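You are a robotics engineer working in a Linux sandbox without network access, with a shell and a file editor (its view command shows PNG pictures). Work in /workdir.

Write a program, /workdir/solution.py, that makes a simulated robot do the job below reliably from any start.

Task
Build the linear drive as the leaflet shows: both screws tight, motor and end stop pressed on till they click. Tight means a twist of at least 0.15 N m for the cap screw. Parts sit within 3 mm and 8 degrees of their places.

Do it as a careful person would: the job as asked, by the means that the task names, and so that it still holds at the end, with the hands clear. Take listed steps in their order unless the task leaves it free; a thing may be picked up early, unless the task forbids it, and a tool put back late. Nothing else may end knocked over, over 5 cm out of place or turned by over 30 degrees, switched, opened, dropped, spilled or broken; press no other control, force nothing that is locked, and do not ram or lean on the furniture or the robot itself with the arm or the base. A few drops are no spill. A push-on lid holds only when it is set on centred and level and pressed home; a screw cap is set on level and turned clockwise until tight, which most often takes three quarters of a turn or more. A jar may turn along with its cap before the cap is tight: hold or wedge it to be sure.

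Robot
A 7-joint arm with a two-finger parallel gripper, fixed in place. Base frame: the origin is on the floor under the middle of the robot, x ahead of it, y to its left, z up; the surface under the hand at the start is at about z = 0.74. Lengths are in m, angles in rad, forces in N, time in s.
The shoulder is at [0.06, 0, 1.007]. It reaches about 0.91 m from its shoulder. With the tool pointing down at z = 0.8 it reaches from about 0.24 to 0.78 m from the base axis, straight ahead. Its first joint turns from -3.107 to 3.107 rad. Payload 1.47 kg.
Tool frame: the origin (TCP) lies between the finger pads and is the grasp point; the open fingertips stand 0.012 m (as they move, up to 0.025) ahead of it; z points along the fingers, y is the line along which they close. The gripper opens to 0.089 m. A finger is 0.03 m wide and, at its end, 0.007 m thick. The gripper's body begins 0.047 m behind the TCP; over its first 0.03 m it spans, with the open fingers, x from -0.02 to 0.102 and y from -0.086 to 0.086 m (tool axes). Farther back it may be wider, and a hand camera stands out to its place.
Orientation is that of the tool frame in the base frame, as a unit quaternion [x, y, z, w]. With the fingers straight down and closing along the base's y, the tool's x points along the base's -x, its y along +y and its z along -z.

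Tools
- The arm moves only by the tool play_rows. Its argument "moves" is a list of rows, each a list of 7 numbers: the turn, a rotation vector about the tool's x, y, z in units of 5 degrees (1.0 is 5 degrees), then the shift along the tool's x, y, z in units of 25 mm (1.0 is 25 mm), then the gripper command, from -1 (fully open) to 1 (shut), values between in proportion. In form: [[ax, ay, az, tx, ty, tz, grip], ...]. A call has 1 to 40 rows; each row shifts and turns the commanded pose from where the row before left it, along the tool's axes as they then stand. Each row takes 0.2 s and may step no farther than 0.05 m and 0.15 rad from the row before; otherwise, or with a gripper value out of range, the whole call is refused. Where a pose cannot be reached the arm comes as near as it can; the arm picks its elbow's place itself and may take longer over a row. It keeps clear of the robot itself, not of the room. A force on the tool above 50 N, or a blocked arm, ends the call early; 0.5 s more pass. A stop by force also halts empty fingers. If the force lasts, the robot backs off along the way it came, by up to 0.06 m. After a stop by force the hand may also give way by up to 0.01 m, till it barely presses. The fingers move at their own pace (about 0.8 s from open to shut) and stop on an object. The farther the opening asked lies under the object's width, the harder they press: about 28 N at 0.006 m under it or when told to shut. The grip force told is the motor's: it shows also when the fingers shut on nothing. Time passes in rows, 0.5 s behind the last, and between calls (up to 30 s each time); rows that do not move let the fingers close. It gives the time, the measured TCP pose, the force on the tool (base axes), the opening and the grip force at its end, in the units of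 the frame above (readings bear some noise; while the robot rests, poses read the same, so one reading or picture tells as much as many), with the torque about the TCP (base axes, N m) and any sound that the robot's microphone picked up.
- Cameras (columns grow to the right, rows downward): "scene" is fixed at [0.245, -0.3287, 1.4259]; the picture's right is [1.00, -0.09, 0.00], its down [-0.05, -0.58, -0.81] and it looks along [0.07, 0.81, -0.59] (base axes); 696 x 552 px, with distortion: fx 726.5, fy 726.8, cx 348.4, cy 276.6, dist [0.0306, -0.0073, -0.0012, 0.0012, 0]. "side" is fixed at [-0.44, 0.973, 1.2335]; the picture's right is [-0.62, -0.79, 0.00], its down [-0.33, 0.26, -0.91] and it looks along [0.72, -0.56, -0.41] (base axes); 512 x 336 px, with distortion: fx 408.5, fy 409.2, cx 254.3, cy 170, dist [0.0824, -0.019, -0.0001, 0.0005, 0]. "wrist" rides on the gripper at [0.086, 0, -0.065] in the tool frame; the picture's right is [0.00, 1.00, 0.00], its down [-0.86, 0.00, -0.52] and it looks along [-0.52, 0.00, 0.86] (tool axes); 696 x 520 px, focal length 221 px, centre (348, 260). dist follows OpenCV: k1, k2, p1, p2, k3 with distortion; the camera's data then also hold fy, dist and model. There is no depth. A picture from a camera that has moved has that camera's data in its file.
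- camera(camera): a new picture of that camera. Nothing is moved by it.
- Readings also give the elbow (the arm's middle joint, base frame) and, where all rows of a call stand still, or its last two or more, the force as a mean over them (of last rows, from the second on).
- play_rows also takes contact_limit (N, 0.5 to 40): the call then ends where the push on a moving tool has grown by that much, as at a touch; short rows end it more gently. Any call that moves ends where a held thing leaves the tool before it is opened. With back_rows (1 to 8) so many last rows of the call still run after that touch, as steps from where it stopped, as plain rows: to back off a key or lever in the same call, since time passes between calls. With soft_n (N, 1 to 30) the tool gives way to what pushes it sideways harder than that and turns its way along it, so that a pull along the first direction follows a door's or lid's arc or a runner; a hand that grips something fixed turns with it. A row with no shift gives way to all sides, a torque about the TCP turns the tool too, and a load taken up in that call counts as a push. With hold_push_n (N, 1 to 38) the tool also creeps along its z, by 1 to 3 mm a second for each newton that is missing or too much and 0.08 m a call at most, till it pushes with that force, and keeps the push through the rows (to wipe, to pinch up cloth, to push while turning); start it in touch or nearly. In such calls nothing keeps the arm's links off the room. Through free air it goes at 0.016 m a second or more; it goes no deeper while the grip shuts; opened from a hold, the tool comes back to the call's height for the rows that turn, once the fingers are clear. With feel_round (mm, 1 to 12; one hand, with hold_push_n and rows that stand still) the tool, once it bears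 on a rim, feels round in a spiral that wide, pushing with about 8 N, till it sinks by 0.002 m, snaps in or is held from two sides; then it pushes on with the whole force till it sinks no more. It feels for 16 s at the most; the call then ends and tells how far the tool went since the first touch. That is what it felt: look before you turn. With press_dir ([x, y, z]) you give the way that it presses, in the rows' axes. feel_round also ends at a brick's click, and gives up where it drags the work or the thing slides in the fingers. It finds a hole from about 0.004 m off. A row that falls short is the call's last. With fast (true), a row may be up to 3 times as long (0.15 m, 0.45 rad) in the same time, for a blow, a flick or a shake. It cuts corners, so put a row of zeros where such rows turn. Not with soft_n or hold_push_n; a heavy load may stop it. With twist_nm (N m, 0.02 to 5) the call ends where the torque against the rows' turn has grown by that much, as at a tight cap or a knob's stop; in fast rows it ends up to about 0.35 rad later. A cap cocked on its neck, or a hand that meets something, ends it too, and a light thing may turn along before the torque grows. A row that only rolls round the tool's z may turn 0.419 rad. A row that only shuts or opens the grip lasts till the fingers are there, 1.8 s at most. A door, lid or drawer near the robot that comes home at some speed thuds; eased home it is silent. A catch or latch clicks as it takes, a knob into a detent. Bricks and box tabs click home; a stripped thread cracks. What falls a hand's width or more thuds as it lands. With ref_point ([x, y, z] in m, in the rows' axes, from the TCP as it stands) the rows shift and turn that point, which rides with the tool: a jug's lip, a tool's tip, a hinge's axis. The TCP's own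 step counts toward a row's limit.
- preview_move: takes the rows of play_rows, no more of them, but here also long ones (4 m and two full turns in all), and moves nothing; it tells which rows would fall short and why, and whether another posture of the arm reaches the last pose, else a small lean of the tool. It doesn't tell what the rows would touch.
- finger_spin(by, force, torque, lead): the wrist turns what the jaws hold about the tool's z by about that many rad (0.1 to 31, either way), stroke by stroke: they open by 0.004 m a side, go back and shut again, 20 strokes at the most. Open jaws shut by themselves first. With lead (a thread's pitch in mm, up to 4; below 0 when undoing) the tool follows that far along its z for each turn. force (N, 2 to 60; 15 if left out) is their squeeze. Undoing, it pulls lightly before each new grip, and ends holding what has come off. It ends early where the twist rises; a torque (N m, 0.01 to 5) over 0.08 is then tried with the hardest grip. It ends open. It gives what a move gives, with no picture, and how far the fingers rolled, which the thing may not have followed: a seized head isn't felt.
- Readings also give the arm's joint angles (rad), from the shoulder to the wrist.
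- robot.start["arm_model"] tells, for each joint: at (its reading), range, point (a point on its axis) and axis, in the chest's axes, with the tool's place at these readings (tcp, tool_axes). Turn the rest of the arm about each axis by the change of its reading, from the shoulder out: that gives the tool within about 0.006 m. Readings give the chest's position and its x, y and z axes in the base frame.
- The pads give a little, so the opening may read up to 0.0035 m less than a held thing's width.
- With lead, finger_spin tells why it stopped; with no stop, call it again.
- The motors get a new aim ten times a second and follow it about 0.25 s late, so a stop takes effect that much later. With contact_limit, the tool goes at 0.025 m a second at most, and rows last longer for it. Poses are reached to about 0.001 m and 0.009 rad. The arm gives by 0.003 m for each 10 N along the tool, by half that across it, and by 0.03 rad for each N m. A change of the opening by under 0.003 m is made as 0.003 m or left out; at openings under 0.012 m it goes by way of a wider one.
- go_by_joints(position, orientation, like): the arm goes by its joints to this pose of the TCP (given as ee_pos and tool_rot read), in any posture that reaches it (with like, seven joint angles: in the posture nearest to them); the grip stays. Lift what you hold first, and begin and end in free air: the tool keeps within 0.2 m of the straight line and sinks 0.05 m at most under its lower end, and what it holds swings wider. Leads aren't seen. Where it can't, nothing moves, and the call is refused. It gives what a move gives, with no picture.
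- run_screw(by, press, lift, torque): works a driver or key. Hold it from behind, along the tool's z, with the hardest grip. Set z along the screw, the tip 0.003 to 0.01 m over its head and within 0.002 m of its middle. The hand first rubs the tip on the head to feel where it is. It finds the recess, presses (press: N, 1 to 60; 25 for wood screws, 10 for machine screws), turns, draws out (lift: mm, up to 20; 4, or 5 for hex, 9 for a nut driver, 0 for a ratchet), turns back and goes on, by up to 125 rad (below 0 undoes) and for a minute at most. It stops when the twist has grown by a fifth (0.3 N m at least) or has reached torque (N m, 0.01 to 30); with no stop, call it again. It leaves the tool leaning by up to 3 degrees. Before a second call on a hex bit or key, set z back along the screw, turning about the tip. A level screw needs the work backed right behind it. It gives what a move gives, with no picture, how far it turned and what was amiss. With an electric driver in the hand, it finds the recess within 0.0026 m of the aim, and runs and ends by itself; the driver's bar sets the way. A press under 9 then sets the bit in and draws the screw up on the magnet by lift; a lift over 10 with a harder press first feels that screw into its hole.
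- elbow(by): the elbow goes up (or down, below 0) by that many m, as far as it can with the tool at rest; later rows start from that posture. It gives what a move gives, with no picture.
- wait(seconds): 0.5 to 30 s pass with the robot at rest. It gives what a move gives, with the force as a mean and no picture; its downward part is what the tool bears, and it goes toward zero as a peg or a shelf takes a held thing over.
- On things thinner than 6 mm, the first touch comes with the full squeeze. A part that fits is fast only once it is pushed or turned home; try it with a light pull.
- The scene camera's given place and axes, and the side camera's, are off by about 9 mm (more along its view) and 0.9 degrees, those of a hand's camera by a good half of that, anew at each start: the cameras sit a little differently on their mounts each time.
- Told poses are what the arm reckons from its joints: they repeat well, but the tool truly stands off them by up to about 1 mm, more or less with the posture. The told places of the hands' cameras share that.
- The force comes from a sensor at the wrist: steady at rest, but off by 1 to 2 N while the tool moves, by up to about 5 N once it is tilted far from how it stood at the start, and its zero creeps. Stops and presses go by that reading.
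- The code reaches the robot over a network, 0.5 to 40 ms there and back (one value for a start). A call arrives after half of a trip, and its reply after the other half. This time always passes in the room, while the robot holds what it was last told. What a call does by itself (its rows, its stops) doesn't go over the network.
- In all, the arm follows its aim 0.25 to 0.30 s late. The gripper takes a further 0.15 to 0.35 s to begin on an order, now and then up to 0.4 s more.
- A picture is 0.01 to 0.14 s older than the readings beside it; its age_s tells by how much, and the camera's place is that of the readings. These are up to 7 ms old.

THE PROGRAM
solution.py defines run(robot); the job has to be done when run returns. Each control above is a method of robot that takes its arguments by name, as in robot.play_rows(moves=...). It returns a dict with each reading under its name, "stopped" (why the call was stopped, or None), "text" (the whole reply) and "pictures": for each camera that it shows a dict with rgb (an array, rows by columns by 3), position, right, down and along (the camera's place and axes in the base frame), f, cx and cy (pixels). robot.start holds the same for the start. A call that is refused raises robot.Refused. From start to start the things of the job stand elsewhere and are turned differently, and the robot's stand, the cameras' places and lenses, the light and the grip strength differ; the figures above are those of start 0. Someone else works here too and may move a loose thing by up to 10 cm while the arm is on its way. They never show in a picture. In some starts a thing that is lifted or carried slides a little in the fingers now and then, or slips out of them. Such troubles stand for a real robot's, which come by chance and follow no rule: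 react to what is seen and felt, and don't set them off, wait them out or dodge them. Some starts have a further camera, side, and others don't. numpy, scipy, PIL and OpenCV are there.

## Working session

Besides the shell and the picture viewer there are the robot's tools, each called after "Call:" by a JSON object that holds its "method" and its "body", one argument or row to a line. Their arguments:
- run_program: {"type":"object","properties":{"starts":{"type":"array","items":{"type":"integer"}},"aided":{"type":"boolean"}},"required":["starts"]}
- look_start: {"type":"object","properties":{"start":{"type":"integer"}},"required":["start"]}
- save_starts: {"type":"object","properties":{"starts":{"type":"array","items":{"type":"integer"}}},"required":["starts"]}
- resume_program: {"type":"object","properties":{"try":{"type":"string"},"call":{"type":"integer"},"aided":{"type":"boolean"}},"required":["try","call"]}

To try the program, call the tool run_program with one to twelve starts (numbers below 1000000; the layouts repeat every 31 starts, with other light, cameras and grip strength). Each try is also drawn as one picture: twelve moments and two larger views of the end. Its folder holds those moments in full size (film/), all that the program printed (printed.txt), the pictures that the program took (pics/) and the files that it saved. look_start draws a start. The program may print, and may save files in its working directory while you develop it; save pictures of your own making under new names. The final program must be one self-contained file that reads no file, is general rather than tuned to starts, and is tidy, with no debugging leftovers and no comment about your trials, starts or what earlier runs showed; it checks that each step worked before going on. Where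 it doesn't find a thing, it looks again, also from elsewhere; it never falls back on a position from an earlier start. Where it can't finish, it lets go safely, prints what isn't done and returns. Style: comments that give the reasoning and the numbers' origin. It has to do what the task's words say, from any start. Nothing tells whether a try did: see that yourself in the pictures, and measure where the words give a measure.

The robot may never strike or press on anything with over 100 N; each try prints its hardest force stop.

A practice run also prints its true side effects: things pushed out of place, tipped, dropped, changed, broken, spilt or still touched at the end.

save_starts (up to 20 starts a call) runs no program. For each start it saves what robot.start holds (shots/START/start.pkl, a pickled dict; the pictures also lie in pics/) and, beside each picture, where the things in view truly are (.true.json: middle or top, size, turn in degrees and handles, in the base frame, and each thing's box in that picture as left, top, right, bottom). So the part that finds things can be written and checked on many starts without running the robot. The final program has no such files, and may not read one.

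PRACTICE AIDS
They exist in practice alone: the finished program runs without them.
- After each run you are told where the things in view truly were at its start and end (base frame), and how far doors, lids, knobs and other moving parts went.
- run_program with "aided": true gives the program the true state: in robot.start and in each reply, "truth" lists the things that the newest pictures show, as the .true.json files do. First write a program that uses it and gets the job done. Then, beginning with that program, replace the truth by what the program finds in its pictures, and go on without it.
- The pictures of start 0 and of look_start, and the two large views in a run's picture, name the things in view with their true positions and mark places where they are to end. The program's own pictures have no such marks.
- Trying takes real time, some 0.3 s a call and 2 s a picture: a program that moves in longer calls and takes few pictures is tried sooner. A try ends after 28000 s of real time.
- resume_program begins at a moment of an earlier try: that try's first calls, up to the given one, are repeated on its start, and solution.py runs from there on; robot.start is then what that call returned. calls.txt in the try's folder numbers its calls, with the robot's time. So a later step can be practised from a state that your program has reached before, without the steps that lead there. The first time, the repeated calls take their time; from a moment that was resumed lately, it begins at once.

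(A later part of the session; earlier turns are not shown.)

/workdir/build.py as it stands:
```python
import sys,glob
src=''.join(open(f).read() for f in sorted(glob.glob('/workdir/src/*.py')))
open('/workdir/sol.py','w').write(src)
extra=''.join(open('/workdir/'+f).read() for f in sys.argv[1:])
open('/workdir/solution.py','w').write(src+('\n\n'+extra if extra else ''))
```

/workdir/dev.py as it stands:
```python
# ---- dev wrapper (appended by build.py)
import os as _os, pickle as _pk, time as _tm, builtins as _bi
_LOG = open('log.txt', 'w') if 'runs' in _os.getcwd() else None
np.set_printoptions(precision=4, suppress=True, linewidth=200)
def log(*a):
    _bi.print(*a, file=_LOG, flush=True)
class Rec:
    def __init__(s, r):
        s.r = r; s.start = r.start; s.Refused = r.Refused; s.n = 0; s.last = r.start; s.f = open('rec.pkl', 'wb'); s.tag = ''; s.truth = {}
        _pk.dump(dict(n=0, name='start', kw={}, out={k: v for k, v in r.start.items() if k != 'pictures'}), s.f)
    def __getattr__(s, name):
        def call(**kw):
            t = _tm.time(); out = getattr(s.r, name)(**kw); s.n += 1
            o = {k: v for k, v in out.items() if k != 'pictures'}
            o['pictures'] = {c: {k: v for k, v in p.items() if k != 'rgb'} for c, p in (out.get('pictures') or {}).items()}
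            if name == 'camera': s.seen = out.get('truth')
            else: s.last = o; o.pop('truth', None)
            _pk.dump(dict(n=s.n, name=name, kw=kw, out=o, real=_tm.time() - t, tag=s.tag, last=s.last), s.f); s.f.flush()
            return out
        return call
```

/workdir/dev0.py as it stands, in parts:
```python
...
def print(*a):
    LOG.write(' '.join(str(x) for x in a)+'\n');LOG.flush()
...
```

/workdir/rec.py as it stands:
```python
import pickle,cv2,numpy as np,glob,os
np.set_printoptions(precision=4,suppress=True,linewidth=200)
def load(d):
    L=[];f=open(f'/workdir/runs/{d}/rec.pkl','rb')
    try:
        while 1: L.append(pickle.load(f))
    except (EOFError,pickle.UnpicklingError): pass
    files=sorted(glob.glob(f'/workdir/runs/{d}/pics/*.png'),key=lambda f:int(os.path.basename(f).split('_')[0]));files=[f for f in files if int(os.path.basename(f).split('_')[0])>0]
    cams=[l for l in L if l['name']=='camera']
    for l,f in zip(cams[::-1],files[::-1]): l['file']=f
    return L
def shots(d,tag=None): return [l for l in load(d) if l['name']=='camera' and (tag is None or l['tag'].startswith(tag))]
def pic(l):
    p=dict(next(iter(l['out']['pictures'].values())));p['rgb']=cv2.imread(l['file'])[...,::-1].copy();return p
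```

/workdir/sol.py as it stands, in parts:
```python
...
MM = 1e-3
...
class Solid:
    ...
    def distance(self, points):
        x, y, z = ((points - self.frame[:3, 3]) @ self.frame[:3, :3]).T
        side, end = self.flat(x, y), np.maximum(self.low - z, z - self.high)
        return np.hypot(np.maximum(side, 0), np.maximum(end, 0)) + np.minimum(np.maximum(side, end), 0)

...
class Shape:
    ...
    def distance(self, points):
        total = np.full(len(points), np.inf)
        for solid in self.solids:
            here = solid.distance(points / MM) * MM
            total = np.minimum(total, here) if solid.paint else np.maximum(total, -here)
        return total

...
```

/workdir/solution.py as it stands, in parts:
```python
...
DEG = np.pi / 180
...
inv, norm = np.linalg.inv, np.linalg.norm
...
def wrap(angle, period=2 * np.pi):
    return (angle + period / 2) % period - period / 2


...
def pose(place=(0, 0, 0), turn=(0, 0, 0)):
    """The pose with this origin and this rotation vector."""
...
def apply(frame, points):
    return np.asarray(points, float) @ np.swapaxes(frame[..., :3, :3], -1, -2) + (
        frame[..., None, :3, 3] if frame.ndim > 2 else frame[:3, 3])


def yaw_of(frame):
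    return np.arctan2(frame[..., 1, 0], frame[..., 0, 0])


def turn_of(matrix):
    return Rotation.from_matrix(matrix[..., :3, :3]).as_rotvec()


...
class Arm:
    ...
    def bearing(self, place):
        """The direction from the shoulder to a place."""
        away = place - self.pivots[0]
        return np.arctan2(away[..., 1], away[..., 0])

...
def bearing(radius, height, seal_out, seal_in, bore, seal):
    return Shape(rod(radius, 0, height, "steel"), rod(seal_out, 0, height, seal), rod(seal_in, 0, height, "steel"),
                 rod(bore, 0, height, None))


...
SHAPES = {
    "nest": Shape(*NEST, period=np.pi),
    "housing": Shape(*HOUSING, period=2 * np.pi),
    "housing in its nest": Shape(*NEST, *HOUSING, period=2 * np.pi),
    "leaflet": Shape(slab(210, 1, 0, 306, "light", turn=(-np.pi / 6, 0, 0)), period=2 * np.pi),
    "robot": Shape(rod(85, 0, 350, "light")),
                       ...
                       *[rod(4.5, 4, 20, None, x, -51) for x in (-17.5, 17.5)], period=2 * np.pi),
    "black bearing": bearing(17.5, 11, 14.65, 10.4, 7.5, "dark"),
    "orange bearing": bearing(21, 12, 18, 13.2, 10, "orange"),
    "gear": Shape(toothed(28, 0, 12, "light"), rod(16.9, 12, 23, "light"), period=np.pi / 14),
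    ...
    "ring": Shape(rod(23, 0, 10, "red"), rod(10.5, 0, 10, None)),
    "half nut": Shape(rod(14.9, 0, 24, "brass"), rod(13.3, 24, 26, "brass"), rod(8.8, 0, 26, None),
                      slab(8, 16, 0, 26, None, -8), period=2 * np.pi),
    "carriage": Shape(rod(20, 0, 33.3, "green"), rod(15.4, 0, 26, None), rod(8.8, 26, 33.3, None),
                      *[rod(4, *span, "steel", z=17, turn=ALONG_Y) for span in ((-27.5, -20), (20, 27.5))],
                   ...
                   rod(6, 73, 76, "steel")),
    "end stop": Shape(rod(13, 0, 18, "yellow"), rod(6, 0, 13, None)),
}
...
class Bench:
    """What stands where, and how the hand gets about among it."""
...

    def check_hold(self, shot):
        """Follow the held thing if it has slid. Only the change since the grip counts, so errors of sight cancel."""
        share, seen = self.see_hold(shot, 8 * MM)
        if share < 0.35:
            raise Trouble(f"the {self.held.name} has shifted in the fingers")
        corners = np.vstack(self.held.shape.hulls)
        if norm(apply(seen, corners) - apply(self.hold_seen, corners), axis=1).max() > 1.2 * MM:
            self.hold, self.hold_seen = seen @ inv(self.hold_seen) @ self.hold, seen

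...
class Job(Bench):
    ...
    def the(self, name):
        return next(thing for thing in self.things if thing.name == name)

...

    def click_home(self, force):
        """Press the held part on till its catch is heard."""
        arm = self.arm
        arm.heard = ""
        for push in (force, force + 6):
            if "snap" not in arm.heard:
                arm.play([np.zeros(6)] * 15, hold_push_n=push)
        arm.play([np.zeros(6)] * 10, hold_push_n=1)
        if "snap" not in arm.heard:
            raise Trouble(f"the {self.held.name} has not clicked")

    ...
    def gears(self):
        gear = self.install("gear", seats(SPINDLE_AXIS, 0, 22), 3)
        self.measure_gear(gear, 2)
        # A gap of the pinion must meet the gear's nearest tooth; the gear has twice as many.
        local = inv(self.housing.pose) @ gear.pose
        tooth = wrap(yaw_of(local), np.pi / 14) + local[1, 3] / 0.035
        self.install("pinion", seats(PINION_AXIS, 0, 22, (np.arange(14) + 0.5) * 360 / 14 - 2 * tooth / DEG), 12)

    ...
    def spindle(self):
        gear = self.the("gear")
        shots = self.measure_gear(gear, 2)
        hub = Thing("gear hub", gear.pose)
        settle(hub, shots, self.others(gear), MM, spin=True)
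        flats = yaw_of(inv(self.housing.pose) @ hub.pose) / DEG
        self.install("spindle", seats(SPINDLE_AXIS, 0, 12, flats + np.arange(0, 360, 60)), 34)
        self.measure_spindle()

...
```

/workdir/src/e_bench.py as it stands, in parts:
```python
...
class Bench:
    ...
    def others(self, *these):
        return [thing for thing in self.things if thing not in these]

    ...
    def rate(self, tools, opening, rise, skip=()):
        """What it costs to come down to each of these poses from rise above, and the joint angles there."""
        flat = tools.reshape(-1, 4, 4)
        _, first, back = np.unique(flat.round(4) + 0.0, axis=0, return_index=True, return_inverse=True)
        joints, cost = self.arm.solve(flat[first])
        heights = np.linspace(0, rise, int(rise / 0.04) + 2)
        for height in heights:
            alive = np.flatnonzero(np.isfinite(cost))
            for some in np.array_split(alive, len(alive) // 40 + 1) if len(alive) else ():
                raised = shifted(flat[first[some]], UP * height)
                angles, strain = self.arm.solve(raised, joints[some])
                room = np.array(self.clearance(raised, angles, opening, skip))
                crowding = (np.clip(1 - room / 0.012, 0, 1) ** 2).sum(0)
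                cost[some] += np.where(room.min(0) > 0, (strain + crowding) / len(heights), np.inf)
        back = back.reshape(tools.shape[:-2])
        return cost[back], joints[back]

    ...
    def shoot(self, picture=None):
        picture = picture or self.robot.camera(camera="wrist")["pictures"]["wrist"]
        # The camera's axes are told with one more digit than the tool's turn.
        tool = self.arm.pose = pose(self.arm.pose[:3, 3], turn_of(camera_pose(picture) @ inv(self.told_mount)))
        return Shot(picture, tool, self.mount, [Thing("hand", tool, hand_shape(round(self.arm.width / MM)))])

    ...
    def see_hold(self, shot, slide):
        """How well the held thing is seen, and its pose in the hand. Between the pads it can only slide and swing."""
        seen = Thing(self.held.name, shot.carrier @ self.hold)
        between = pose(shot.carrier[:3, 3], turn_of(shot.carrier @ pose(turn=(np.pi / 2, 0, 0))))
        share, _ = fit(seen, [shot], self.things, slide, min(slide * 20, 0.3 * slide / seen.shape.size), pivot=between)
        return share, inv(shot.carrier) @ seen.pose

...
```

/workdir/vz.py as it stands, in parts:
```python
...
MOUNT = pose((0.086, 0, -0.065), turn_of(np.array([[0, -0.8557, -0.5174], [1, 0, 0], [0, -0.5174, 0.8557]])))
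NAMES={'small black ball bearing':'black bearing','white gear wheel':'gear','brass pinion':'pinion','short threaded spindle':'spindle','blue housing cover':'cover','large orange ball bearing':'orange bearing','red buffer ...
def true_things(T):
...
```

```bash
cd /workdir && cat > x2.py <<'E'
# ---- dev logging
import traceback as _tb
_N={'small black ball bearing':'black bearing','white gear wheel':'gear','brass pinion':'pinion','short threaded spindle':'spindle','blue housing cover':'cover','large orange ball bearing':'orange bearing','red buffer ring':'ring','bronze half nut':'half nut','green nut carriage':'carriage','cap screw':'screw','yellow end stop':'end stop','black motor':'motor','gear housing':'housing','tee handled hex key':'key'}
def _err(job,name,where,t=None):
    seen=getattr(job.robot,'seen',None) or []
    if isinstance(seen,dict): seen=seen.get('things',[])
    c=[t for t in seen if _N.get(t['name'])==name]
    if not c: return '(unseen)'
    sh=SHAPES[name];m=apply(where,sh.middle if name!='housing' else (0,0,.0299))
    t=min(c,key=lambda t:norm(t['centre']-m));d=(m-t['centre'])*1e3
    dy=np.degrees(wrap(yaw_of(where)-np.radians(t['yaw']),sh.period)) if sh.period else 0
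    return '(%.1f %.1f %.1f|%.0f tilt %s)'%(*d,dy,t.get('tilt'))
def _T(job): return '%d %.0fs'%(job.robot.n,job.robot.last['time_s'])
def _wrap(cls,name,after=None,before=None):
    f=getattr(cls,name)
    def g(s,*a,**k):
        if before: before(s,*a,**k)
        try: r=f(s,*a,**k)
        except Trouble as e:
            log('   !!',name,repr(e));raise
        if after: after(s,r,*a,**k)
        return r
    setattr(cls,name,g)
_fit0=fit;_lastfit=[0,0]
def fit(*a,**k):
    r=_fit0(*a,**k);_lastfit[:]=r;return r
_find0=find
def find(name,*a,**k):
    t=_tm.process_time();r=_find0(name,*a,**k);log('   find',name,'%.2f'%r[0],r[1] and r[1].middle,'%.0fs'%(_tm.process_time()-t));return r
def _b_install(s,name,*a,**k): s.robot.tag=name;log(_T(s),'INSTALL',name)
_wrap(Job,'install',before=_b_install)
def _b_pick(s,t,g,tool,*a,**k):
    w=t.pose@tool;log(' ',_T(s),'pick',t.name,t.middle,'lean %.0f yaw-bearing %.0f'%(np.degrees(np.arcsin(w[2,0])),np.degrees(wrap(yaw_of(w)-s.arm.bearing(w[:3,3])))))
_wrap(Bench,'pick',lambda s,r,t,*a,**k:log('   picked w %.4f err'%s.arm.width,_err(s,t.name,t.pose),'seen share %.2f n %d'%tuple(_lastfit)),_b_pick)
_wrap(Bench,'check_hold',lambda s,r,shot:log('   ',_T(s),'hold w %.4f err'%s.arm.width,_err(s,s.held.name,s.arm.pose@s.hold),'share %.2f n %d'%tuple(_lastfit)))
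_wrap(Job,'align',lambda s,r,shots:log('    align',s.guide.name,_err(s,s.guide.name,s.guide.pose),'share %.2f n %d'%tuple(_lastfit)))
_wrap(Job,'insert',lambda s,r,seat,*a,**k:log('   ',_T(s),'inserted h %.1f'%(1e3*((s.arm.pose@s.hold)[2,3]-(s.housing.pose@seat)[2,3])),s.arm.force))
_wrap(Job,'inspect',lambda s,r,t,*a,**k:log('    inspect believed',_err(s,t.name,t.pose),'seen %.2f'%r[0],_err(s,t.name,r[1].pose)))
_wrap(Job,'measure_gear',lambda s,r,g,*a:log('    gear',_err(s,'gear',g.pose)))
_wrap(Job,'measure_spindle',lambda s,r:log('    spindle',_err(s,'spindle',s.the('spindle').pose),s.the('spindle').pose[:3,2],'share %.2f n %d'%tuple(_lastfit)))
_wrap(Job,'shift',before=lambda s,t,*a:log('  shift',t.name))
_wrap(Job,'click_home',lambda s,r,f:log('    click',s.arm.heard.split()))
_wrap(Bench,'travel')
def _a_survey(s,r):
    log(_T(s),'surveyed; mount',(inv(s.told_mount)@s.mount)[:3,3]*1e3,turn_of(inv(s.told_mount)@s.mount)/DEG)
    s.robot.seen=list(s.robot.all.values())
    for t in s.things:
        if t.name in _N.values(): log('   ',t.name,_err(s,t.name,t.pose))
_wrap(Job,'survey',_a_survey)
_shoot0=Bench.shoot
def _shoot(s,picture=None):
    r=_shoot0(s,picture);seen=getattr(s.robot,'seen',None) or []
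    for t in (seen.get('things',[]) if isinstance(seen,dict) else seen): s.robot.all[(t['name'],tuple(t['centre']))]=t
    return r
Bench.shoot=_shoot
if globals().get('SKIP_TIGHTEN'): Job.tighten=lambda s,screw:None
_run0=run
def run(robot):
    r=Rec(robot);r.all={};r.seen=None
    try: _run0(r)
    except Exception: log(_tb.format_exc());print(_tb.format_exc()[-300:])
    log('END',r.n,r.last['time_s'],'cpu',_tm.process_time())
E
echo "SKIP_TIGHTEN=True" > skip.py
python - <<'E'
def sub(f,a,b):
    s=open('/workdir/src/'+f).read();assert a in s,a;open('/workdir/src/'+f,'w').write(s.replace(a,b))
E
python build.py dev.py skip.py x2.py && python -c "import ast;ast.parse(open('solution.py').read())"
```

```text
(no output)
```

Call:
{"method": "run_program", "body": {
  "starts": [0,1,2,4],
  "aided": true
}}

```text
start 0: the program ran to its end; ended at 514 s after 412 calls; force stops 0; side effects: drive key is still touched; picture: runs/022_start0/film.png
truly, at the start (base frame, m): small black ball bearing middle [0.001, 0.637, 0.745], turned -68.0 degrees; white gear wheel middle [0.156, 0.513, 0.751], turned -1.0 degrees; brass pinion middle [0.182, 0.39, 0.752], turned -76.0 degrees; short threaded spindle middle [0.495, 0.41, 0.835], turned -45.0 degrees; blue housing cover middle [0.13, 0.697, 0.748], turned -103.0 degrees; large orange ball bearing middle [0.077, 0.569, 0.746], turned -134.0 degrees; red buffer ring middle [0.274, 0.251, 0.745], turned 35.0 degrees; bronze half nut middle [0.097, 0.397, 0.753], turned 125.0 degrees; bronze half nut middle [0.269, 0.409, 0.753], turned -129.0 degrees; green nut carriage middle [0.576, 0.434, 0.757], turned -151.0 degrees; cap screw middle [0.384, 0.613, 0.75], turned 138.0 degrees; cap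 screw middle [0.509, 0.488, 0.75], turned -147.0 degrees; yellow end stop middle [0.641, 0.4, 0.749], turned -142.0 degrees; black motor middle [0.448, 0.499, 0.778], turned 179.0 degrees; gear housing middle [0.339, 0.481, 0.77], turned -45.0 degrees; tee handled hex key middle [0.495, 0.276, 0.798], turned -45.0 degrees
truly, at the end (base frame, m): small black ball bearing middle [0.325, 0.495, 0.756], turned -130.0 degrees; white gear wheel middle [0.326, 0.496, 0.773], turned -33.0 degrees; brass pinion middle [0.363, 0.457, 0.774], turned -62.0 degrees; short threaded spindle middle [0.326, 0.495, 0.841], turned -33.0 degrees; blue housing cover middle [0.339, 0.481, 0.795], turned -45.0 degrees; large orange ball bearing middle [0.077, 0.569, 0.746], turned -134.0 degrees; red buffer ring middle [0.274, 0.251, 0.745], turned 35.0 degrees; bronze half nut middle [0.097, 0.397, 0.753], turned 125.0 degrees; bronze half nut middle [0.269, 0.409, 0.753], turned -129.0 degrees; green nut carriage middle [0.576, 0.434, 0.757], turned -151.0 degrees; cap screw middle [0.406, 0.466, 0.797], turned -175.0 degrees; cap screw middle [0.273, 0.495, 0.797], turned -118.0 degrees; yellow end stop middle [0.641, 0.4, 0.749], turned -142.0 degrees; black motor middle [0.448, 0.499, 0.778], turned 179.0 degrees; tee handled hex key middle [0.499, 0.273, 0.841], turned -45.0 degrees; gear housing middle [0.339, 0.481, 0.77], turned -45.0 degrees
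Stopped: the key won't go home. Not done: the screws, the orange bearing, the ring, the half nuts, the carriage, the motor, the end stop

start 1: the program ran to its end; ended at 402 s after 301 calls; force stops 0; side effects: drive screw0 is still touched; picture: runs/022_start1/film.png
truly, at the start (base frame, m): small black ball bearing middle [0.301, 0.362, 0.745], turned 133.0 degrees; white gear wheel middle [0.202, 0.411, 0.751], turned -31.0 degrees; brass pinion middle [0.301, 0.572, 0.752], turned 8.0 degrees; short threaded spindle middle [0.566, 0.41, 0.835], turned -45.0 degrees; blue housing cover middle [0.191, 0.639, 0.748], turned -21.0 degrees; large orange ball bearing middle [0.067, 0.517, 0.746], turned 3.0 degrees; red buffer ring middle [0.547, 0.527, 0.745], turned -109.0 degrees; bronze half nut middle [0.233, 0.501, 0.753], turned -139.0 degrees; bronze half nut middle [0.691, 0.351, 0.753], turned -177.0 degrees; green nut carriage middle [0.406, 0.28, 0.757], turned -77.0 degrees; cap screw middle [0.385, 0.339, 0.75], turned -90.0 degrees; cap screw middle [0.284, 0.288, 0.75], turned -61.0 degrees; yellow end stop middle [0.643, 0.203, 0.749], turned 143.0 degrees; black motor middle [0.601, 0.478, 0.778], turned -135.0 degrees; tee handled hex key middle [0.566, 0.276, 0.798], turned -45.0 degrees
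truly, at the end (base frame, m): small black ball bearing middle [0.395, 0.495, 0.756], turned 103.0 degrees; white gear wheel middle [0.395, 0.495, 0.773], turned -83.0 degrees; brass pinion middle [0.433, 0.457, 0.774], turned -6.0 degrees; short threaded spindle middle [0.396, 0.494, 0.842], turned -23.0 degrees; blue housing cover middle [0.41, 0.481, 0.795], turned -45.0 degrees; large orange ball bearing middle [0.067, 0.517, 0.746], turned 3.0 degrees; red buffer ring middle [0.547, 0.527, 0.745], turned -109.0 degrees; bronze half nut middle [0.233, 0.501, 0.753], turned -139.0 degrees; bronze half nut middle [0.691, 0.351, 0.753], turned -177.0 degrees; green nut carriage middle [0.406, 0.28, 0.757], turned -77.0 degrees; cap screw middle [0.473, 0.467, 0.797], turned -117.0 degrees; cap screw middle [0.284, 0.288, 0.75], turned -61.0 degrees; yellow end stop middle [0.643, 0.203, 0.749], turned 143.0 degrees; black motor middle [0.601, 0.478, 0.778], turned -135.0 degrees; gear housing middle [0.41, 0.481, 0.77], turned -45.0 degrees; tee handled hex key middle [0.566, 0.276, 0.798], turned -45.0 degrees
Stopped: stopped in row 2: the force on the tool changed by as much as was asked; the commanded pose now lies on the row's line, as far along as the tool got. Not done: the screws, the orange bearing, the ring, the half nuts, the carriage, the motor, the end stop

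start 2: the program ran to its end; ended at 792 s after 546 calls; force stops 0; side effects: drive motor is still touched; picture: runs/022_start2/film.png
truly, at the start (base frame, m): small black ball bearing middle [0.094, 0.425, 0.745], turned -161.0 degrees; white gear wheel middle [0.029, 0.672, 0.751], turned -147.0 degrees; brass pinion middle [0.313, 0.637, 0.752], turned -100.0 degrees; short threaded spindle middle [0.495, 0.41, 0.835], turned -45.0 degrees; blue housing cover middle [0.188, 0.684, 0.748], turned 143.0 degrees; large orange ball bearing middle [-0.018, 0.539, 0.746], turned -46.0 degrees; red buffer ring middle [0.175, 0.514, 0.745], turned -156.0 degrees; bronze half nut middle [0.189, 0.418, 0.753], turned -90.0 degrees; bronze half nut middle [0.378, 0.155, 0.753], turned -30.0 degrees; green nut carriage middle [0.434, 0.342, 0.757], turned 33.0 degrees; cap screw middle [0.322, 0.369, 0.75], turned 32.0 degrees; cap screw middle [0.259, 0.25, 0.75], turned 23.0 degrees; yellow end stop middle [0.532, 0.206, 0.749], turned -77.0 degrees; black motor middle [0.373, 0.3, 0.778], turned -163.0 degrees; tee handled hex key middle [0.495, 0.276, 0.798], turned -45.0 degrees
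truly, at the end (base frame, m): small black ball bearing middle [0.325, 0.495, 0.756], turned -160.0 degrees; white gear wheel middle [0.325, 0.495, 0.773], turned -139.0 degrees; brass pinion middle [0.363, 0.458, 0.774], turned -71.0 degrees; short threaded spindle middle [0.325, 0.495, 0.841], turned -21.0 degrees; blue housing cover middle [0.339, 0.481, 0.795], turned -45.0 degrees; large orange ball bearing middle [0.325, 0.495, 0.802], turned -92.0 degrees; red buffer ring middle [0.325, 0.495, 0.813], turned 160.0 degrees; bronze half nut middle [0.331, 0.5, 0.831], turned 42.0 degrees; bronze half nut middle [0.32, 0.49, 0.831], turned -137.0 degrees; green nut carriage middle [0.325, 0.496, 0.835], turned -41.0 degrees; cap screw middle [0.406, 0.466, 0.797], turned 0.0 degrees; cap screw middle [0.273, 0.495, 0.797], turned 90.0 degrees; yellow end stop middle [0.532, 0.206, 0.749], turned -77.0 degrees; black motor middle [0.37, 0.451, 0.833], turned -178.0 degrees; gear housing middle [0.339, 0.481, 0.77], turned -45.0 degrees; tee handled hex key middle [0.496, 0.275, 0.798], turned -44.0 degrees
Stopped: the motor has shifted in the fingers. Not done: the motor, the end stop

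start 4: the program ran to its end; ended at 402 s after 288 calls; force stops 0; side effects: drive screw1 is still touched; picture: runs/022_start4/film.png
truly, at the start (base frame, m): small black ball bearing middle [0.094, 0.563, 0.745], turned 106.0 degrees; white gear wheel middle [0.138, 0.682, 0.751], turned 80.0 degrees; brass pinion middle [0.277, 0.297, 0.752], turned 120.0 degrees; short threaded spindle middle [0.566, 0.41, 0.835], turned -45.0 degrees; blue housing cover middle [0.293, 0.689, 0.748], turned -45.0 degrees; large orange ball bearing middle [0.115, 0.465, 0.746], turned 75.0 degrees; red buffer ring middle [0.4, 0.224, 0.745], turned 16.0 degrees; bronze half nut middle [0.419, 0.611, 0.753], turned 5.0 degrees; bronze half nut middle [0.345, 0.309, 0.753], turned 146.0 degrees; green nut carriage middle [0.691, 0.309, 0.757], turned 16.0 degrees; cap screw middle [0.478, 0.313, 0.75], turned -165.0 degrees; cap screw middle [0.338, 0.378, 0.75], turned -139.0 degrees; yellow end stop middle [0.636, 0.48, 0.749], turned 41.0 degrees; black motor middle [0.7, 0.214, 0.778], turned -125.0 degrees; tee handled hex key middle [0.566, 0.276, 0.798], turned -45.0 degrees; gear housing middle [0.41, 0.481, 0.77], turned -45.0 degrees
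truly, at the end (base frame, m): small black ball bearing middle [0.396, 0.495, 0.756], turned 46.0 degrees; white gear wheel middle [0.397, 0.495, 0.773], turned 76.0 degrees; brass pinion middle [0.433, 0.458, 0.774], turned 82.0 degrees; short threaded spindle middle [0.396, 0.496, 0.842], turned -45.0 degrees; blue housing cover middle [0.411, 0.481, 0.795], turned -45.0 degrees; large orange ball bearing middle [0.115, 0.465, 0.746], turned 75.0 degrees; red buffer ring middle [0.4, 0.224, 0.745], turned 16.0 degrees; bronze half nut middle [0.419, 0.611, 0.753], turned 5.0 degrees; bronze half nut middle [0.345, 0.309, 0.753], turned 146.0 degrees; green nut carriage middle [0.691, 0.309, 0.757], turned 16.0 degrees; cap screw middle [0.477, 0.466, 0.797], turned -165.0 degrees; cap screw middle [0.367, 0.498, 0.803], turned -135.0 degrees; yellow end stop middle [0.636, 0.48, 0.749], turned 41.0 degrees; black motor middle [0.7, 0.214, 0.778], turned -125.0 degrees; gear housing middle [0.41, 0.481, 0.77], turned -45.0 degrees; leaflet middle [0.486, 0.78, 0.873], turned -33.0 degrees
Stopped: stopped in row 4: the force on the tool changed by as much as was asked; the commanded pose now lies on the row's line, as far along as the tool got. Not done: the screws, the orange bearing, the ring, the half nuts, the carriage, the motor, the end stop
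```

```bash
cd /workdir; cat runs/022_start2/log.txt
```

```text
   find housing in its nest 1.10 [0.3375 0.4734 0.7674] 2s
   find leaflet 1.31 [0.4709 0.7529 0.8725] 21s
   find key stand 1.41 [0.4773 0.2587 0.7619] 4s
   find spindle stand 1.44 [0.52   0.3863 0.7635] 5s
   find cover 1.66 [0.1887 0.6845 0.7477] 6s
   find gear 1.57 [0.0293 0.673  0.7515] 1s
   find motor 1.00 [0.3731 0.3008 0.778 ] 1s
   find ring 1.58 [0.1754 0.5149 0.745 ] 0s
   find carriage 1.26 [0.4341 0.343  0.7567] 1s
   find end stop 0.97 [0.5322 0.2065 0.749 ] 0s
   find pinion 1.38 [0.3138 0.6377 0.752 ] 1s
   find orange bearing 1.29 [-0.0175  0.5397  0.746 ] 2s
   find black bearing 1.29 [0.0946 0.4261 0.7455] 2s
   find half nut 1.47 [0.1895 0.4262 0.753 ] 4s
   find half nut 1.40 [0.3721 0.1592 0.753 ] 3s
   find screw 1.51 [0.3221 0.3701 0.7505] 12s
   find screw 1.25 [0.2593 0.2515 0.7505] 12s
57 102s surveyed; mount [ 1.0049  2.0597 -4.7935] [-0.1338  0.0548  0.2916]
    housing (0.9 0.3 -0.1|0 tilt 0)
    key (-0.1 0.2 -0.4|-0 tilt 0)
    spindle (0.3 1.1 -0.0|0 tilt 0)
    cover (0.6 0.3 -0.3|-1 tilt 0)
    gear (0.1 0.9 0.5|0 tilt 0)
    motor (0.1 1.1 0.0|0 tilt 0)
    ring (2.0 0.4 0.0|0 tilt 0)
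    carriage (0.1 1.1 -0.3|3 tilt 0)
    end stop (0.1 0.7 0.0|0 tilt 0)
    pinion (0.4 0.0 0.0|-0 tilt 0)
    orange bearing (0.5 0.5 0.0|0 tilt 0)
    black bearing (1.4 0.8 0.5|0 tilt 0)
    half nut (1.2 7.9 0.0|0 tilt 0)
    half nut (-5.7 4.0 0.0|0 tilt 0)
    screw (0.4 1.1 0.5|0 tilt 0)
    screw (0.5 1.8 0.5|0 tilt 0)
57 102s INSTALL black bearing
  57 102s pick black bearing [0.0954 0.4258 0.7455] lean 0 yaw-bearing -130
   picked w 0.0348 err (-0.3 1.1 -0.5|0 tilt 0) seen share 0.50 n 178
    77 134s hold w 0.0348 err (-0.9 1.8 -1.3|0 tilt 0) share 0.67 n 181
    align housing (1.2 -0.0 -0.1|-0 tilt 0) share 0.79 n 222
    89 148s hold w 0.0348 err (-0.3 1.7 -0.3|0 tilt 7) share 0.56 n 179
    96 155s hold w 0.0348 err (-0.3 1.7 -1.0|0 tilt 3) share 0.62 n 178
    101 161s inserted h 1.0 [-0.7  0.3  0.5]
    align housing (0.8 0.3 -0.1|0 tilt 0) share 0.62 n 532
    inspect believed (0.6 0.4 0.5|0 tilt 0) seen 0.60 (0.3 0.7 -0.4|0 tilt 0)
105 166s INSTALL gear
  105 166s pick gear [0.0291 0.6729 0.7515] lean 0 yaw-bearing -23
   picked w 0.0339 err (-0.3 1.2 -0.5|0 tilt 0) seen share 0.85 n 170
    123 190s hold w 0.0339 err (-0.0 1.2 0.1|-0 tilt 0) share 0.95 n 170
    align housing (0.8 0.4 -0.1|-0 tilt 0) share 0.86 n 213
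    128 198s inserted h -0.1 [0.  0.1 1.5]
    align housing (0.7 0.3 -0.1|-0 tilt 0) share 0.86 n 452
    inspect believed (-0.4 0.5 0.5|-0 tilt 0) seen 0.89 (-0.1 0.5 0.3|-1 tilt 0)
    align housing (0.7 0.2 -0.1|0 tilt 0) share 0.84 n 527
    gear (-0.1 0.3 0.5|-0 tilt 0)
138 209s INSTALL pinion
  138 209s pick pinion [0.3134 0.637  0.752 ] lean 0 yaw-bearing -55
   picked w 0.0200 err (0.9 0.8 -0.0|1 tilt 0) seen share 0.65 n 106
    158 235s hold w 0.0200 err (0.2 0.1 -0.6|-0 tilt 0) share 0.75 n 108
    align housing (1.0 0.3 -0.1|0 tilt 0) share 0.82 n 240
    163 243s inserted h -0.3 [-0.4 -0.7  1.3]
    align housing (0.2 0.1 -0.1|0 tilt 0) share 0.76 n 430
    inspect believed (0.2 0.1 -0.0|-0 tilt 0) seen 0.67 (0.6 0.4 -0.3|-0 tilt 0)
    align housing (-0.3 0.1 -0.1|0 tilt 0) share 0.87 n 482
    gear (-0.2 0.1 0.5|0 tilt 0)
173 255s INSTALL spindle
  173 255s pick spindle [0.4953 0.4111 0.835 ] lean 0 yaw-bearing -28
   find end stop 0.94 [0.5327 0.2087 0.749 ] 0s
   picked w 0.0159 err (1.7 0.9 0.0|0 tilt 0) seen share 0.61 n 77
    191 279s hold w 0.0159 err (1.7 1.4 -0.3|0 tilt 0) share 0.67 n 97
    align housing (-0.1 0.4 -0.1|0 tilt 0) share 0.89 n 263
    201 293s inserted h -0.1 [0.  0.4 1.7]
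    align housing (-0.3 0.3 -0.1|0 tilt 0) share 0.87 n 554
    inspect believed (0.5 0.5 1.0|0 tilt 0) seen 0.66 (0.3 0.6 0.5|0 tilt 0)
    align housing (-0.0 0.2 -0.1|0 tilt 0) share 0.95 n 536
    spindle (0.2 0.4 1.0|0 tilt 0) [-0.0069  0.0002  1.    ] share 0.69 n 208
211 306s INSTALL cover
  211 306s pick cover [0.1886 0.6843 0.7477] lean 0 yaw-bearing 97
   picked w 0.0447 err (0.4 0.2 -0.4|-1 tilt 0) seen share 0.75 n 298
    227 330s hold w 0.0447 err (0.4 0.5 -0.2|0 tilt 1) share 0.70 n 302
    align housing (0.2 0.6 -0.1|0 tilt 0) share 0.80 n 222
    233 343s inserted h 0.4 [ 0.2 -0.5 -1.9]
    align housing (-1.0 0.5 -0.1|0 tilt 0) share 0.80 n 130
    inspect believed (0.0 0.5 -0.7|0 tilt 0) seen 0.72 (0.7 0.6 -1.2|0 tilt 0)
237 352s INSTALL screw
  237 352s pick screw [0.3224 0.3701 0.7505] lean 0 yaw-bearing -10
   find motor 0.45 [0.3833 0.4018 0.778 ] 0s
   picked w 0.0128 err (0.6 0.9 -0.5|0 tilt 0) seen share 0.55 n 55
    256 376s hold w 0.0128 err (5.0 1.9 5.0|0 tilt 0) share 0.62 n 55
    align cover (1.0 0.4 -0.7|0 tilt 0) share 0.76 n 209
    263 383s hold w 0.0128 err (0.5 0.6 -0.5|0 tilt 4) share 0.55 n 56
    273 394s inserted h -0.0 [ 0.7 -0.1 -0.5]
    align cover (1.4 0.1 -0.7|0 tilt 0) share 0.78 n 363
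    inspect believed (0.1 1.1 -0.5|0 tilt 0) seen 0.69 (-0.1 0.7 -1.0|0 tilt 0)
277 398s INSTALL screw
  277 398s pick screw [0.2595 0.2518 0.7505] lean -15 yaw-bearing 54
   picked w 0.0116 err (0.4 1.0 -0.5|0 tilt 1) seen share 0.92 n 53
    297 423s hold w 0.0116 err (0.2 0.1 -0.1|0 tilt 1) share 0.55 n 55
    align cover (0.4 0.2 -0.7|0 tilt 0) share 0.88 n 197
    301 429s inserted h 0.3 [ 0.1  0.3 -0.6]
    align cover (0.6 0.1 -0.7|0 tilt 0) share 0.88 n 404
    inspect believed (-0.1 0.1 -0.5|0 tilt 0) seen 0.82 (-1.0 0.0 0.1|0 tilt 0)
  305 432s pick key [0.4949 0.2762 0.7976] lean 0 yaw-bearing -78
   picked w 0.0180 err (1.5 -0.1 -0.4|0 tilt 0) seen share 0.55 n 38
    322 454s hold w 0.0180 err (-0.9 1.9 -2.5|0 tilt 0) share 0.62 n 58
    334 467s hold w 0.0180 err (-1.5 1.8 -3.3|0 tilt 1) share 0.58 n 60
    341 473s hold w 0.0180 err (-0.7 2.0 -2.4|-0 tilt 1) share 0.51 n 60
    343 480s inserted h -0.9 [-2.1  2.2 -0.3]
    align cover (0.7 0.2 -0.7|0 tilt 0) share 0.73 n 602
    spindle (-0.4 0.4 1.0|0 tilt 0) [-0.0092  0.0019  1.    ] share 0.73 n 209
351 490s INSTALL orange bearing
  351 490s pick orange bearing [-0.0175  0.5395  0.746 ] lean -38 yaw-bearing -67
   picked w 0.0420 err (0.8 0.2 -0.0|0 tilt 0) seen share 0.72 n 195
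    370 517s hold w 0.0420 err (0.5 -0.6 0.1|0 tilt 0) share 0.63 n 199
    align cover (0.6 0.1 -0.7|1 tilt 0) share 0.82 n 249
    380 534s inserted h 6.1 [-0.6 -0.8  2.5]
    align cover (0.6 0.3 -0.7|1 tilt 0) share 0.62 n 479
    inspect believed (0.3 0.3 -0.0|0 tilt 0) seen 0.68 (-0.0 0.1 -0.5|0 tilt 0)
384 542s INSTALL ring
  384 542s pick ring [0.177  0.5144 0.745 ] lean -38 yaw-bearing -47
   picked w 0.0455 err (1.1 1.0 0.0|0 tilt 0) seen share 0.91 n 109
    403 566s hold w 0.0455 err (0.7 0.4 0.0|0 tilt 0) share 0.76 n 117
    align cover (0.6 0.3 -0.7|0 tilt 0) share 0.83 n 210
    408 577s inserted h 0.0 [-0.4 -1.2  2.9]
    align cover (0.4 0.3 -0.7|0 tilt 0) share 0.61 n 476
    inspect believed (1.1 0.4 -0.0|0 tilt 0) seen 0.68 (0.8 0.6 -0.7|0 tilt 0)
412 585s INSTALL half nut
  412 585s pick half nut [0.1902 0.4259 0.753 ] lean -38 yaw-bearing 17
   picked w 0.0299 err (0.6 7.6 -0.0|-0 tilt 0) seen share 0.91 n 63
    431 612s hold w 0.0299 err (-6.0 -4.6 0.3|-0 tilt 0) share 0.94 n 63
    align cover (1.5 0.3 -0.7|0 tilt 0) share 0.80 n 268
    436 623s inserted h 0.4 [ 0.2 -0.8  0.9]
    align cover (0.3 0.2 -0.7|0 tilt 0) share 0.72 n 486
    inspect believed (-7.1 -5.9 -0.0|0 tilt 0) seen 0.78 (-4.3 -4.5 -0.6|0 tilt 0)
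440 630s INSTALL half nut
  440 630s pick half nut [0.3723 0.159  0.753 ] lean -38 yaw-bearing -54
   picked w 0.0299 err (-6.1 4.2 -0.0|2 tilt 0) seen share 0.88 n 96
    462 661s hold w 0.0299 err (6.3 5.7 0.0|2 tilt 0) share 0.89 n 81
    align cover (1.1 0.7 -0.7|0 tilt 0) share 0.84 n 266
    470 674s inserted h 0.4 [ 0.4 -0.6  0.3]
    align cover (1.0 0.7 -0.7|0 tilt 0) share 0.76 n 553
    inspect believed (6.3 6.3 -0.0|2 tilt 0) seen 0.74 (6.5 6.3 0.1|1 tilt 0)
487 711s INSTALL carriage
  487 711s pick carriage [0.4341 0.3431 0.7567] lean -38 yaw-bearing 23
   find end stop 1.02 [0.5314 0.2097 0.749 ] 0s
   picked w 0.0400 err (0.1 0.2 -0.4|-4 tilt 0) seen share 0.64 n 90
    503 731s hold w 0.0400 err (-0.3 0.7 0.0|-4 tilt 0) share 0.75 n 121
    align cover (0.7 0.3 -0.7|0 tilt 0) share 0.91 n 156
    511 746s inserted h 0.0 [-0.8 -1.7  3.6]
    align cover (0.9 -0.1 -0.7|0 tilt 0) share 0.61 n 389
    inspect believed (0.7 -1.0 -0.4|-4 tilt 0) seen 0.70 (0.2 0.3 -0.4|-2 tilt 0)
515 754s INSTALL motor
  515 754s pick motor [0.3731 0.3011 0.778 ] lean 0 yaw-bearing 106
   picked w 0.0371 err (0.2 0.6 -0.0|0 tilt 0) seen share 0.77 n 106
    534 780s hold w 0.0371 err (-8.1 8.0 -5.6|0 tilt 0) share 0.73 n 29
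    align cover (0.0 0.8 -0.7|0 tilt 0) share 0.84 n 144
   !! check_hold Trouble('the motor has shifted in the fingers')
   !! insert Trouble('the motor has shifted in the fingers')
   !! install Trouble('the motor has shifted in the fingers')
END 546 792.4 cpu 117.823063914
```

```bash
cd /workdir && for s in 0 1 4; do echo == $s; sed -n '/INSTALL screw/,$p' runs/022_start$s/log.txt | cut -c1-150; done
```

```text
== 0
256 357s INSTALL screw
  256 357s pick screw [0.3837 0.6129 0.7505] lean -15 yaw-bearing -107
   picked w 0.0133 err (0.5 0.0 -0.5|0 tilt 0) seen share 0.82 n 59
    275 379s hold w 0.0133 err (-0.1 0.6 0.5|0 tilt 0) share 0.79 n 59
    align cover (0.1 -0.0 -0.7|-0 tilt 0) share 0.85 n 237
    282 387s inserted h 1.0 [ 0.  -0.1 -0.1]
    align cover (-0.2 -0.3 -0.7|-0 tilt 0) share 0.85 n 479
    inspect believed (-0.6 0.1 -0.5|0 tilt 0) seen 0.92 (-0.4 -0.2 -0.8|0 tilt 0)
286 390s INSTALL screw
  286 390s pick screw [0.5088 0.4881 0.7505] lean 15 yaw-bearing -47
   picked w 0.0115 err (0.2 -0.3 0.5|0 tilt 0) seen share 0.63 n 47
    306 413s hold w 0.0115 err (-1.7 -0.9 -2.4|0 tilt 0) share 0.54 n 46
    align cover (0.1 -0.3 -0.7|-0 tilt 0) share 0.82 n 291
    312 419s hold w 0.0115 err (-0.7 -0.4 -0.5|0 tilt 0) share 0.69 n 47
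    314 422s inserted h -0.3 [-0.1 -0.4  2.3]
    align cover (0.3 -0.2 -0.7|-0 tilt 0) share 0.75 n 567
    inspect believed (-0.2 0.7 -0.5|0 tilt 0) seen 0.90 (-0.5 -0.0 -1.4|0 tilt 0)
  318 425s pick key [0.4946 0.2753 0.7976] lean 0 yaw-bearing -78
   picked w 0.0180 err (0.5 -0.6 -0.4|-1 tilt 0) seen share 0.57 n 38
    336 446s hold w 0.0180 err (-2.3 2.4 -2.3|0 tilt 0) share 0.68 n 61
    344 454s hold w 0.0180 err (-2.2 2.4 -2.9|0 tilt 2) share 0.61 n 61
    351 460s hold w 0.0180 err (-2.0 1.8 -3.0|0 tilt 2) share 0.62 n 61
    358 467s hold w 0.0180 err (-2.2 2.5 -3.1|-0 tilt 2) share 0.57 n 61
    362 470s hold w 0.0180 err (-1.6 2.2 -2.9|0 tilt 2) share 0.62 n 61
    367 475s hold w 0.0180 err (-1.6 2.4 -3.0|0 tilt 2) share 0.55 n 61
    371 478s hold w 0.0180 err (-2.1 2.6 -2.7|0 tilt 2) share 0.60 n 61
    375 481s hold w 0.0180 err (-1.9 1.7 -3.1|0 tilt 2) share 0.59 n 61
    382 488s hold w 0.0180 err (-2.5 2.1 -3.2|-0 tilt 2) share 0.61 n 61
    387 492s hold w 0.0180 err (-1.7 1.7 -2.7|0 tilt 2) share 0.56 n 61
    394 498s hold w 0.0180 err (-2.3 2.1 -2.7|0 tilt 2) share 0.65 n 61
    401 505s hold w 0.0180 err (-0.7 1.1 -1.4|0 tilt 2) share 0.55 n 58
    405 508s hold w 0.0180 err (-1.7 1.3 -2.3|0 tilt 1) share 0.61 n 61
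    412 514s hold w 0.0180 err (-2.1 2.2 -2.4|0 tilt 1) share 0.53 n 61
   !! insert Trouble("the key won't go home")
END 412 514.2 cpu 107.512102869
== 1
249 348s INSTALL screw
  249 348s pick screw [0.3849 0.3401 0.7505] lean 0 yaw-bearing -1
   picked w 0.0128 err (-0.3 -0.0 0.5|0 tilt 0) seen share 0.66 n 56
    268 370s hold w 0.0128 err (1.4 0.4 2.4|0 tilt 0) share 0.74 n 57
    align cover (-0.8 0.2 -0.7|0 tilt 0) share 0.87 n 220
    280 382s hold w 0.0128 err (2.3 1.1 1.3|0 tilt 0) share 0.82 n 48
    287 388s hold w 0.0128 err (1.9 0.6 2.6|0 tilt 2) share 0.86 n 51
    293 393s hold w 0.0128 err (0.4 1.0 1.3|0 tilt 8) share 0.92 n 56
    300 400s hold w 0.0128 err (1.6 0.8 2.2|0 tilt 0) share 0.93 n 49
   !! insert Trouble("stopped in row 2: the force on the tool changed by as much as was asked; the commanded pose now lies on the row's line, as far a
   !! install Trouble("stopped in row 2: the force on the tool changed by as much as was asked; the commanded pose now lies on the row's line, as far 
END 301 402.3 cpu 101.363921546
== 4
227 330s INSTALL screw
  227 330s pick screw [0.4783 0.3142 0.7505] lean 0 yaw-bearing -22
   picked w 0.0132 err (0.4 0.2 -0.5|0 tilt 1) seen share 0.89 n 55
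    243 351s hold w 0.0132 err (-0.1 1.0 -0.1|0 tilt 1) share 0.82 n 56
    align cover (0.2 -0.2 -0.7|0 tilt 0) share 0.80 n 217
    249 359s inserted h 0.2 [1.  0.  0.6]
    align cover (0.1 -0.2 -0.7|-0 tilt 0) share 0.76 n 382
    inspect believed (-0.4 0.1 -0.5|0 tilt 0) seen 0.92 (-1.2 -0.2 -1.3|0 tilt 0)
253 362s INSTALL screw
  253 362s pick screw [0.338  0.3782 0.7505] lean -15 yaw-bearing 111
   picked w 0.0132 err (-0.6 0.5 -0.5|0 tilt 0) seen share 0.81 n 57
    273 387s hold w 0.0132 err (-11.6 0.6 16.5|0 tilt 0) share 0.43 n 59
    align cover (0.0 0.2 -0.7|-0 tilt 0) share 0.80 n 204
    280 394s hold w 0.0132 err (-22.5 0.4 15.6|0 tilt 13) share 0.45 n 74
    287 401s hold w 0.0127 err (-30.5 -0.1 26.2|0 tilt 1) share 0.73 n 51
   !! insert Trouble("stopped in row 4: the force on the tool changed by as much as was asked; the commanded pose now lies on the row's line, as far a
   !! install Trouble("stopped in row 4: the force on the tool changed by as much as was asked; the commanded pose now lies on the row's line, as far 
END 288 402.3 cpu 99.255040829
```

```bash
cd /workdir && cat mont.py; python - <<'E'
import rec,cv2,numpy as np
def crop(d,n):
    L=[l for l in rec.shots(d) if l['n']<=n][-1];im=cv2.imread(L['file'])[170:430,218:478]
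    im=np.uint8(255*(im/255)**.7);im=cv2.resize(im,None,fx=1.5,fy=1.5,interpolation=cv2.INTER_CUBIC);cv2.putText(im,'%s %d'%(d[4:],L['n']),(3,15),0,.5,(255,255,255));return im
ims=[crop('022_start4',n) for n in (268,273)]+[crop('022_start2',n) for n in (252,256)]
ims2=[crop('022_start2',n) for n in (530,534)]+[crop('022_start0',n) for n in (333,336)]
cv2.imwrite('v/a.png',np.vstack([np.hstack(ims),np.hstack(ims2)]))
E
```

```text
import sys,cv2,numpy as np
def mont(files,out,cols=2,scale=1.0,rot=False,crop=None):
    ims=[]
    for f in files:
        im=cv2.imread(f) if isinstance(f,str) else f
        if crop: im=im[crop[1]:crop[3],crop[0]:crop[2]]
        if rot: im=im[::-1,::-1].copy()
        im=cv2.resize(im,None,fx=scale,fy=scale,interpolation=cv2.INTER_CUBIC if scale>1 else cv2.INTER_AREA)
        if isinstance(f,str): cv2.putText(im,f.split('/')[-1][:-4],(5,15),0,.5,(0,0,255),1)
        ims.append(im)
    h=max(i.shape[0] for i in ims);w=max(i.shape[1] for i in ims)
    rows=-(-len(ims)//cols);o=np.zeros((rows*h,cols*w,3),np.uint8)
    for k,i in enumerate(ims): o[k//cols*h:k//cols*h+i.shape[0],k%cols*w:k%cols*w+i.shape[1]]=i
    cv2.imwrite(out,o)
if __name__=='__main__':
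    mont(sys.argv[3:],'v/m.png',int(sys.argv[1]),float(sys.argv[2]))
```

View /workdir/v/a.png

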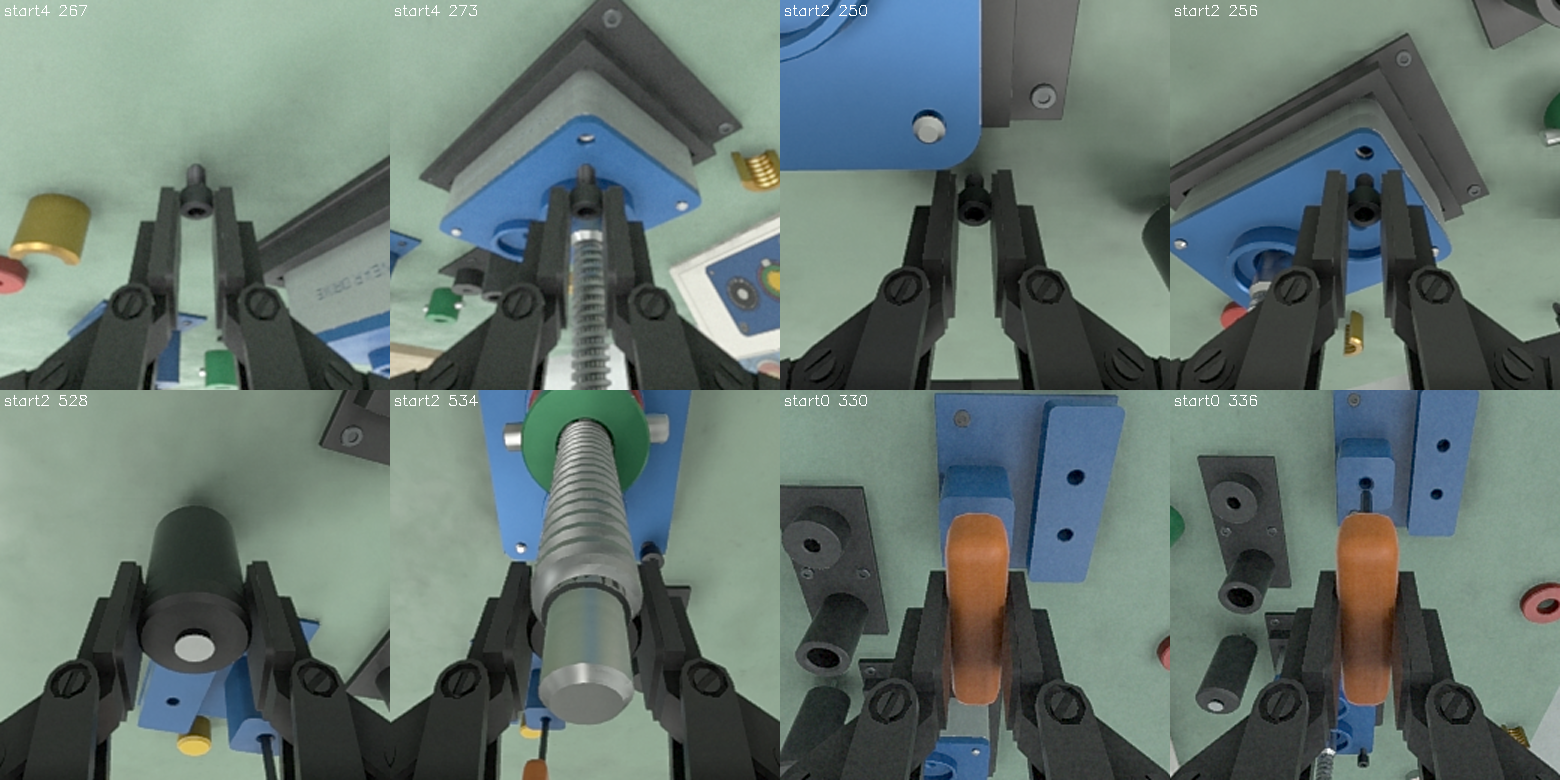

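```bash
cd /workdir && python - <<'E'
def sub(f,a,b):
    s=open('/workdir/'+f).read();assert a in s,a;open('/workdir/'+f,'w').write(s.replace(a,b))
sub('x2.py',"sh.middle if name!='housing' else (0,0,.0299))","{'housing':(0,0,.0299),'half nut':(.0075,0,.013)}.get(name,sh.middle))")
sub('src/e_bench.py','''                cost[some] += np.where(room.min(0) > 0, (strain + crowding) / len(heights), np.inf)
''','''                sight = apply(raised, np.linspace(self.mount[:3, 3], (0.02, 0, 0), 12)).reshape(-1, 3)
                blind = (distance(self.others(*skip), sight, 0.01) < 6 * MM).reshape(len(some), -1).any(1)
                cost[some] += np.where(room.min(0) > 0, (strain + crowding + blind) / len(heights), np.inf)
''')
E
cat > x3.py <<'E'
def _ch(s,shot):
    keep=s.hold,s.hold_seen
    try: sh,seen=s.see_hold(shot,8*MM)
    except Exception as e: sh,seen=0,s.hold
    log('   ',_T(s),'hold w %.4f err'%s.arm.width,_err(s,s.held.name,s.arm.pose@s.hold),'share %.2f'%sh,(seen-s.hold_seen)[:3,3]*1e3)
    _pk.dump((s.robot.n,s.held.name,s.hold,s.hold_seen,s.mount,[(t.name,t.pose) for t in s.things]),_HF);_HF.flush()
Bench.check_hold=_ch
_HF=open('holds.pkl','wb')
_pick1=Bench.pick
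def _pick(s,*a,**k):
    _pick1(s,*a,**k);_ch(s,s.shoot())
Bench.pick=_pick
E
python build.py dev.py skip.py x2.py x3.py
```

```text
(no output)
```

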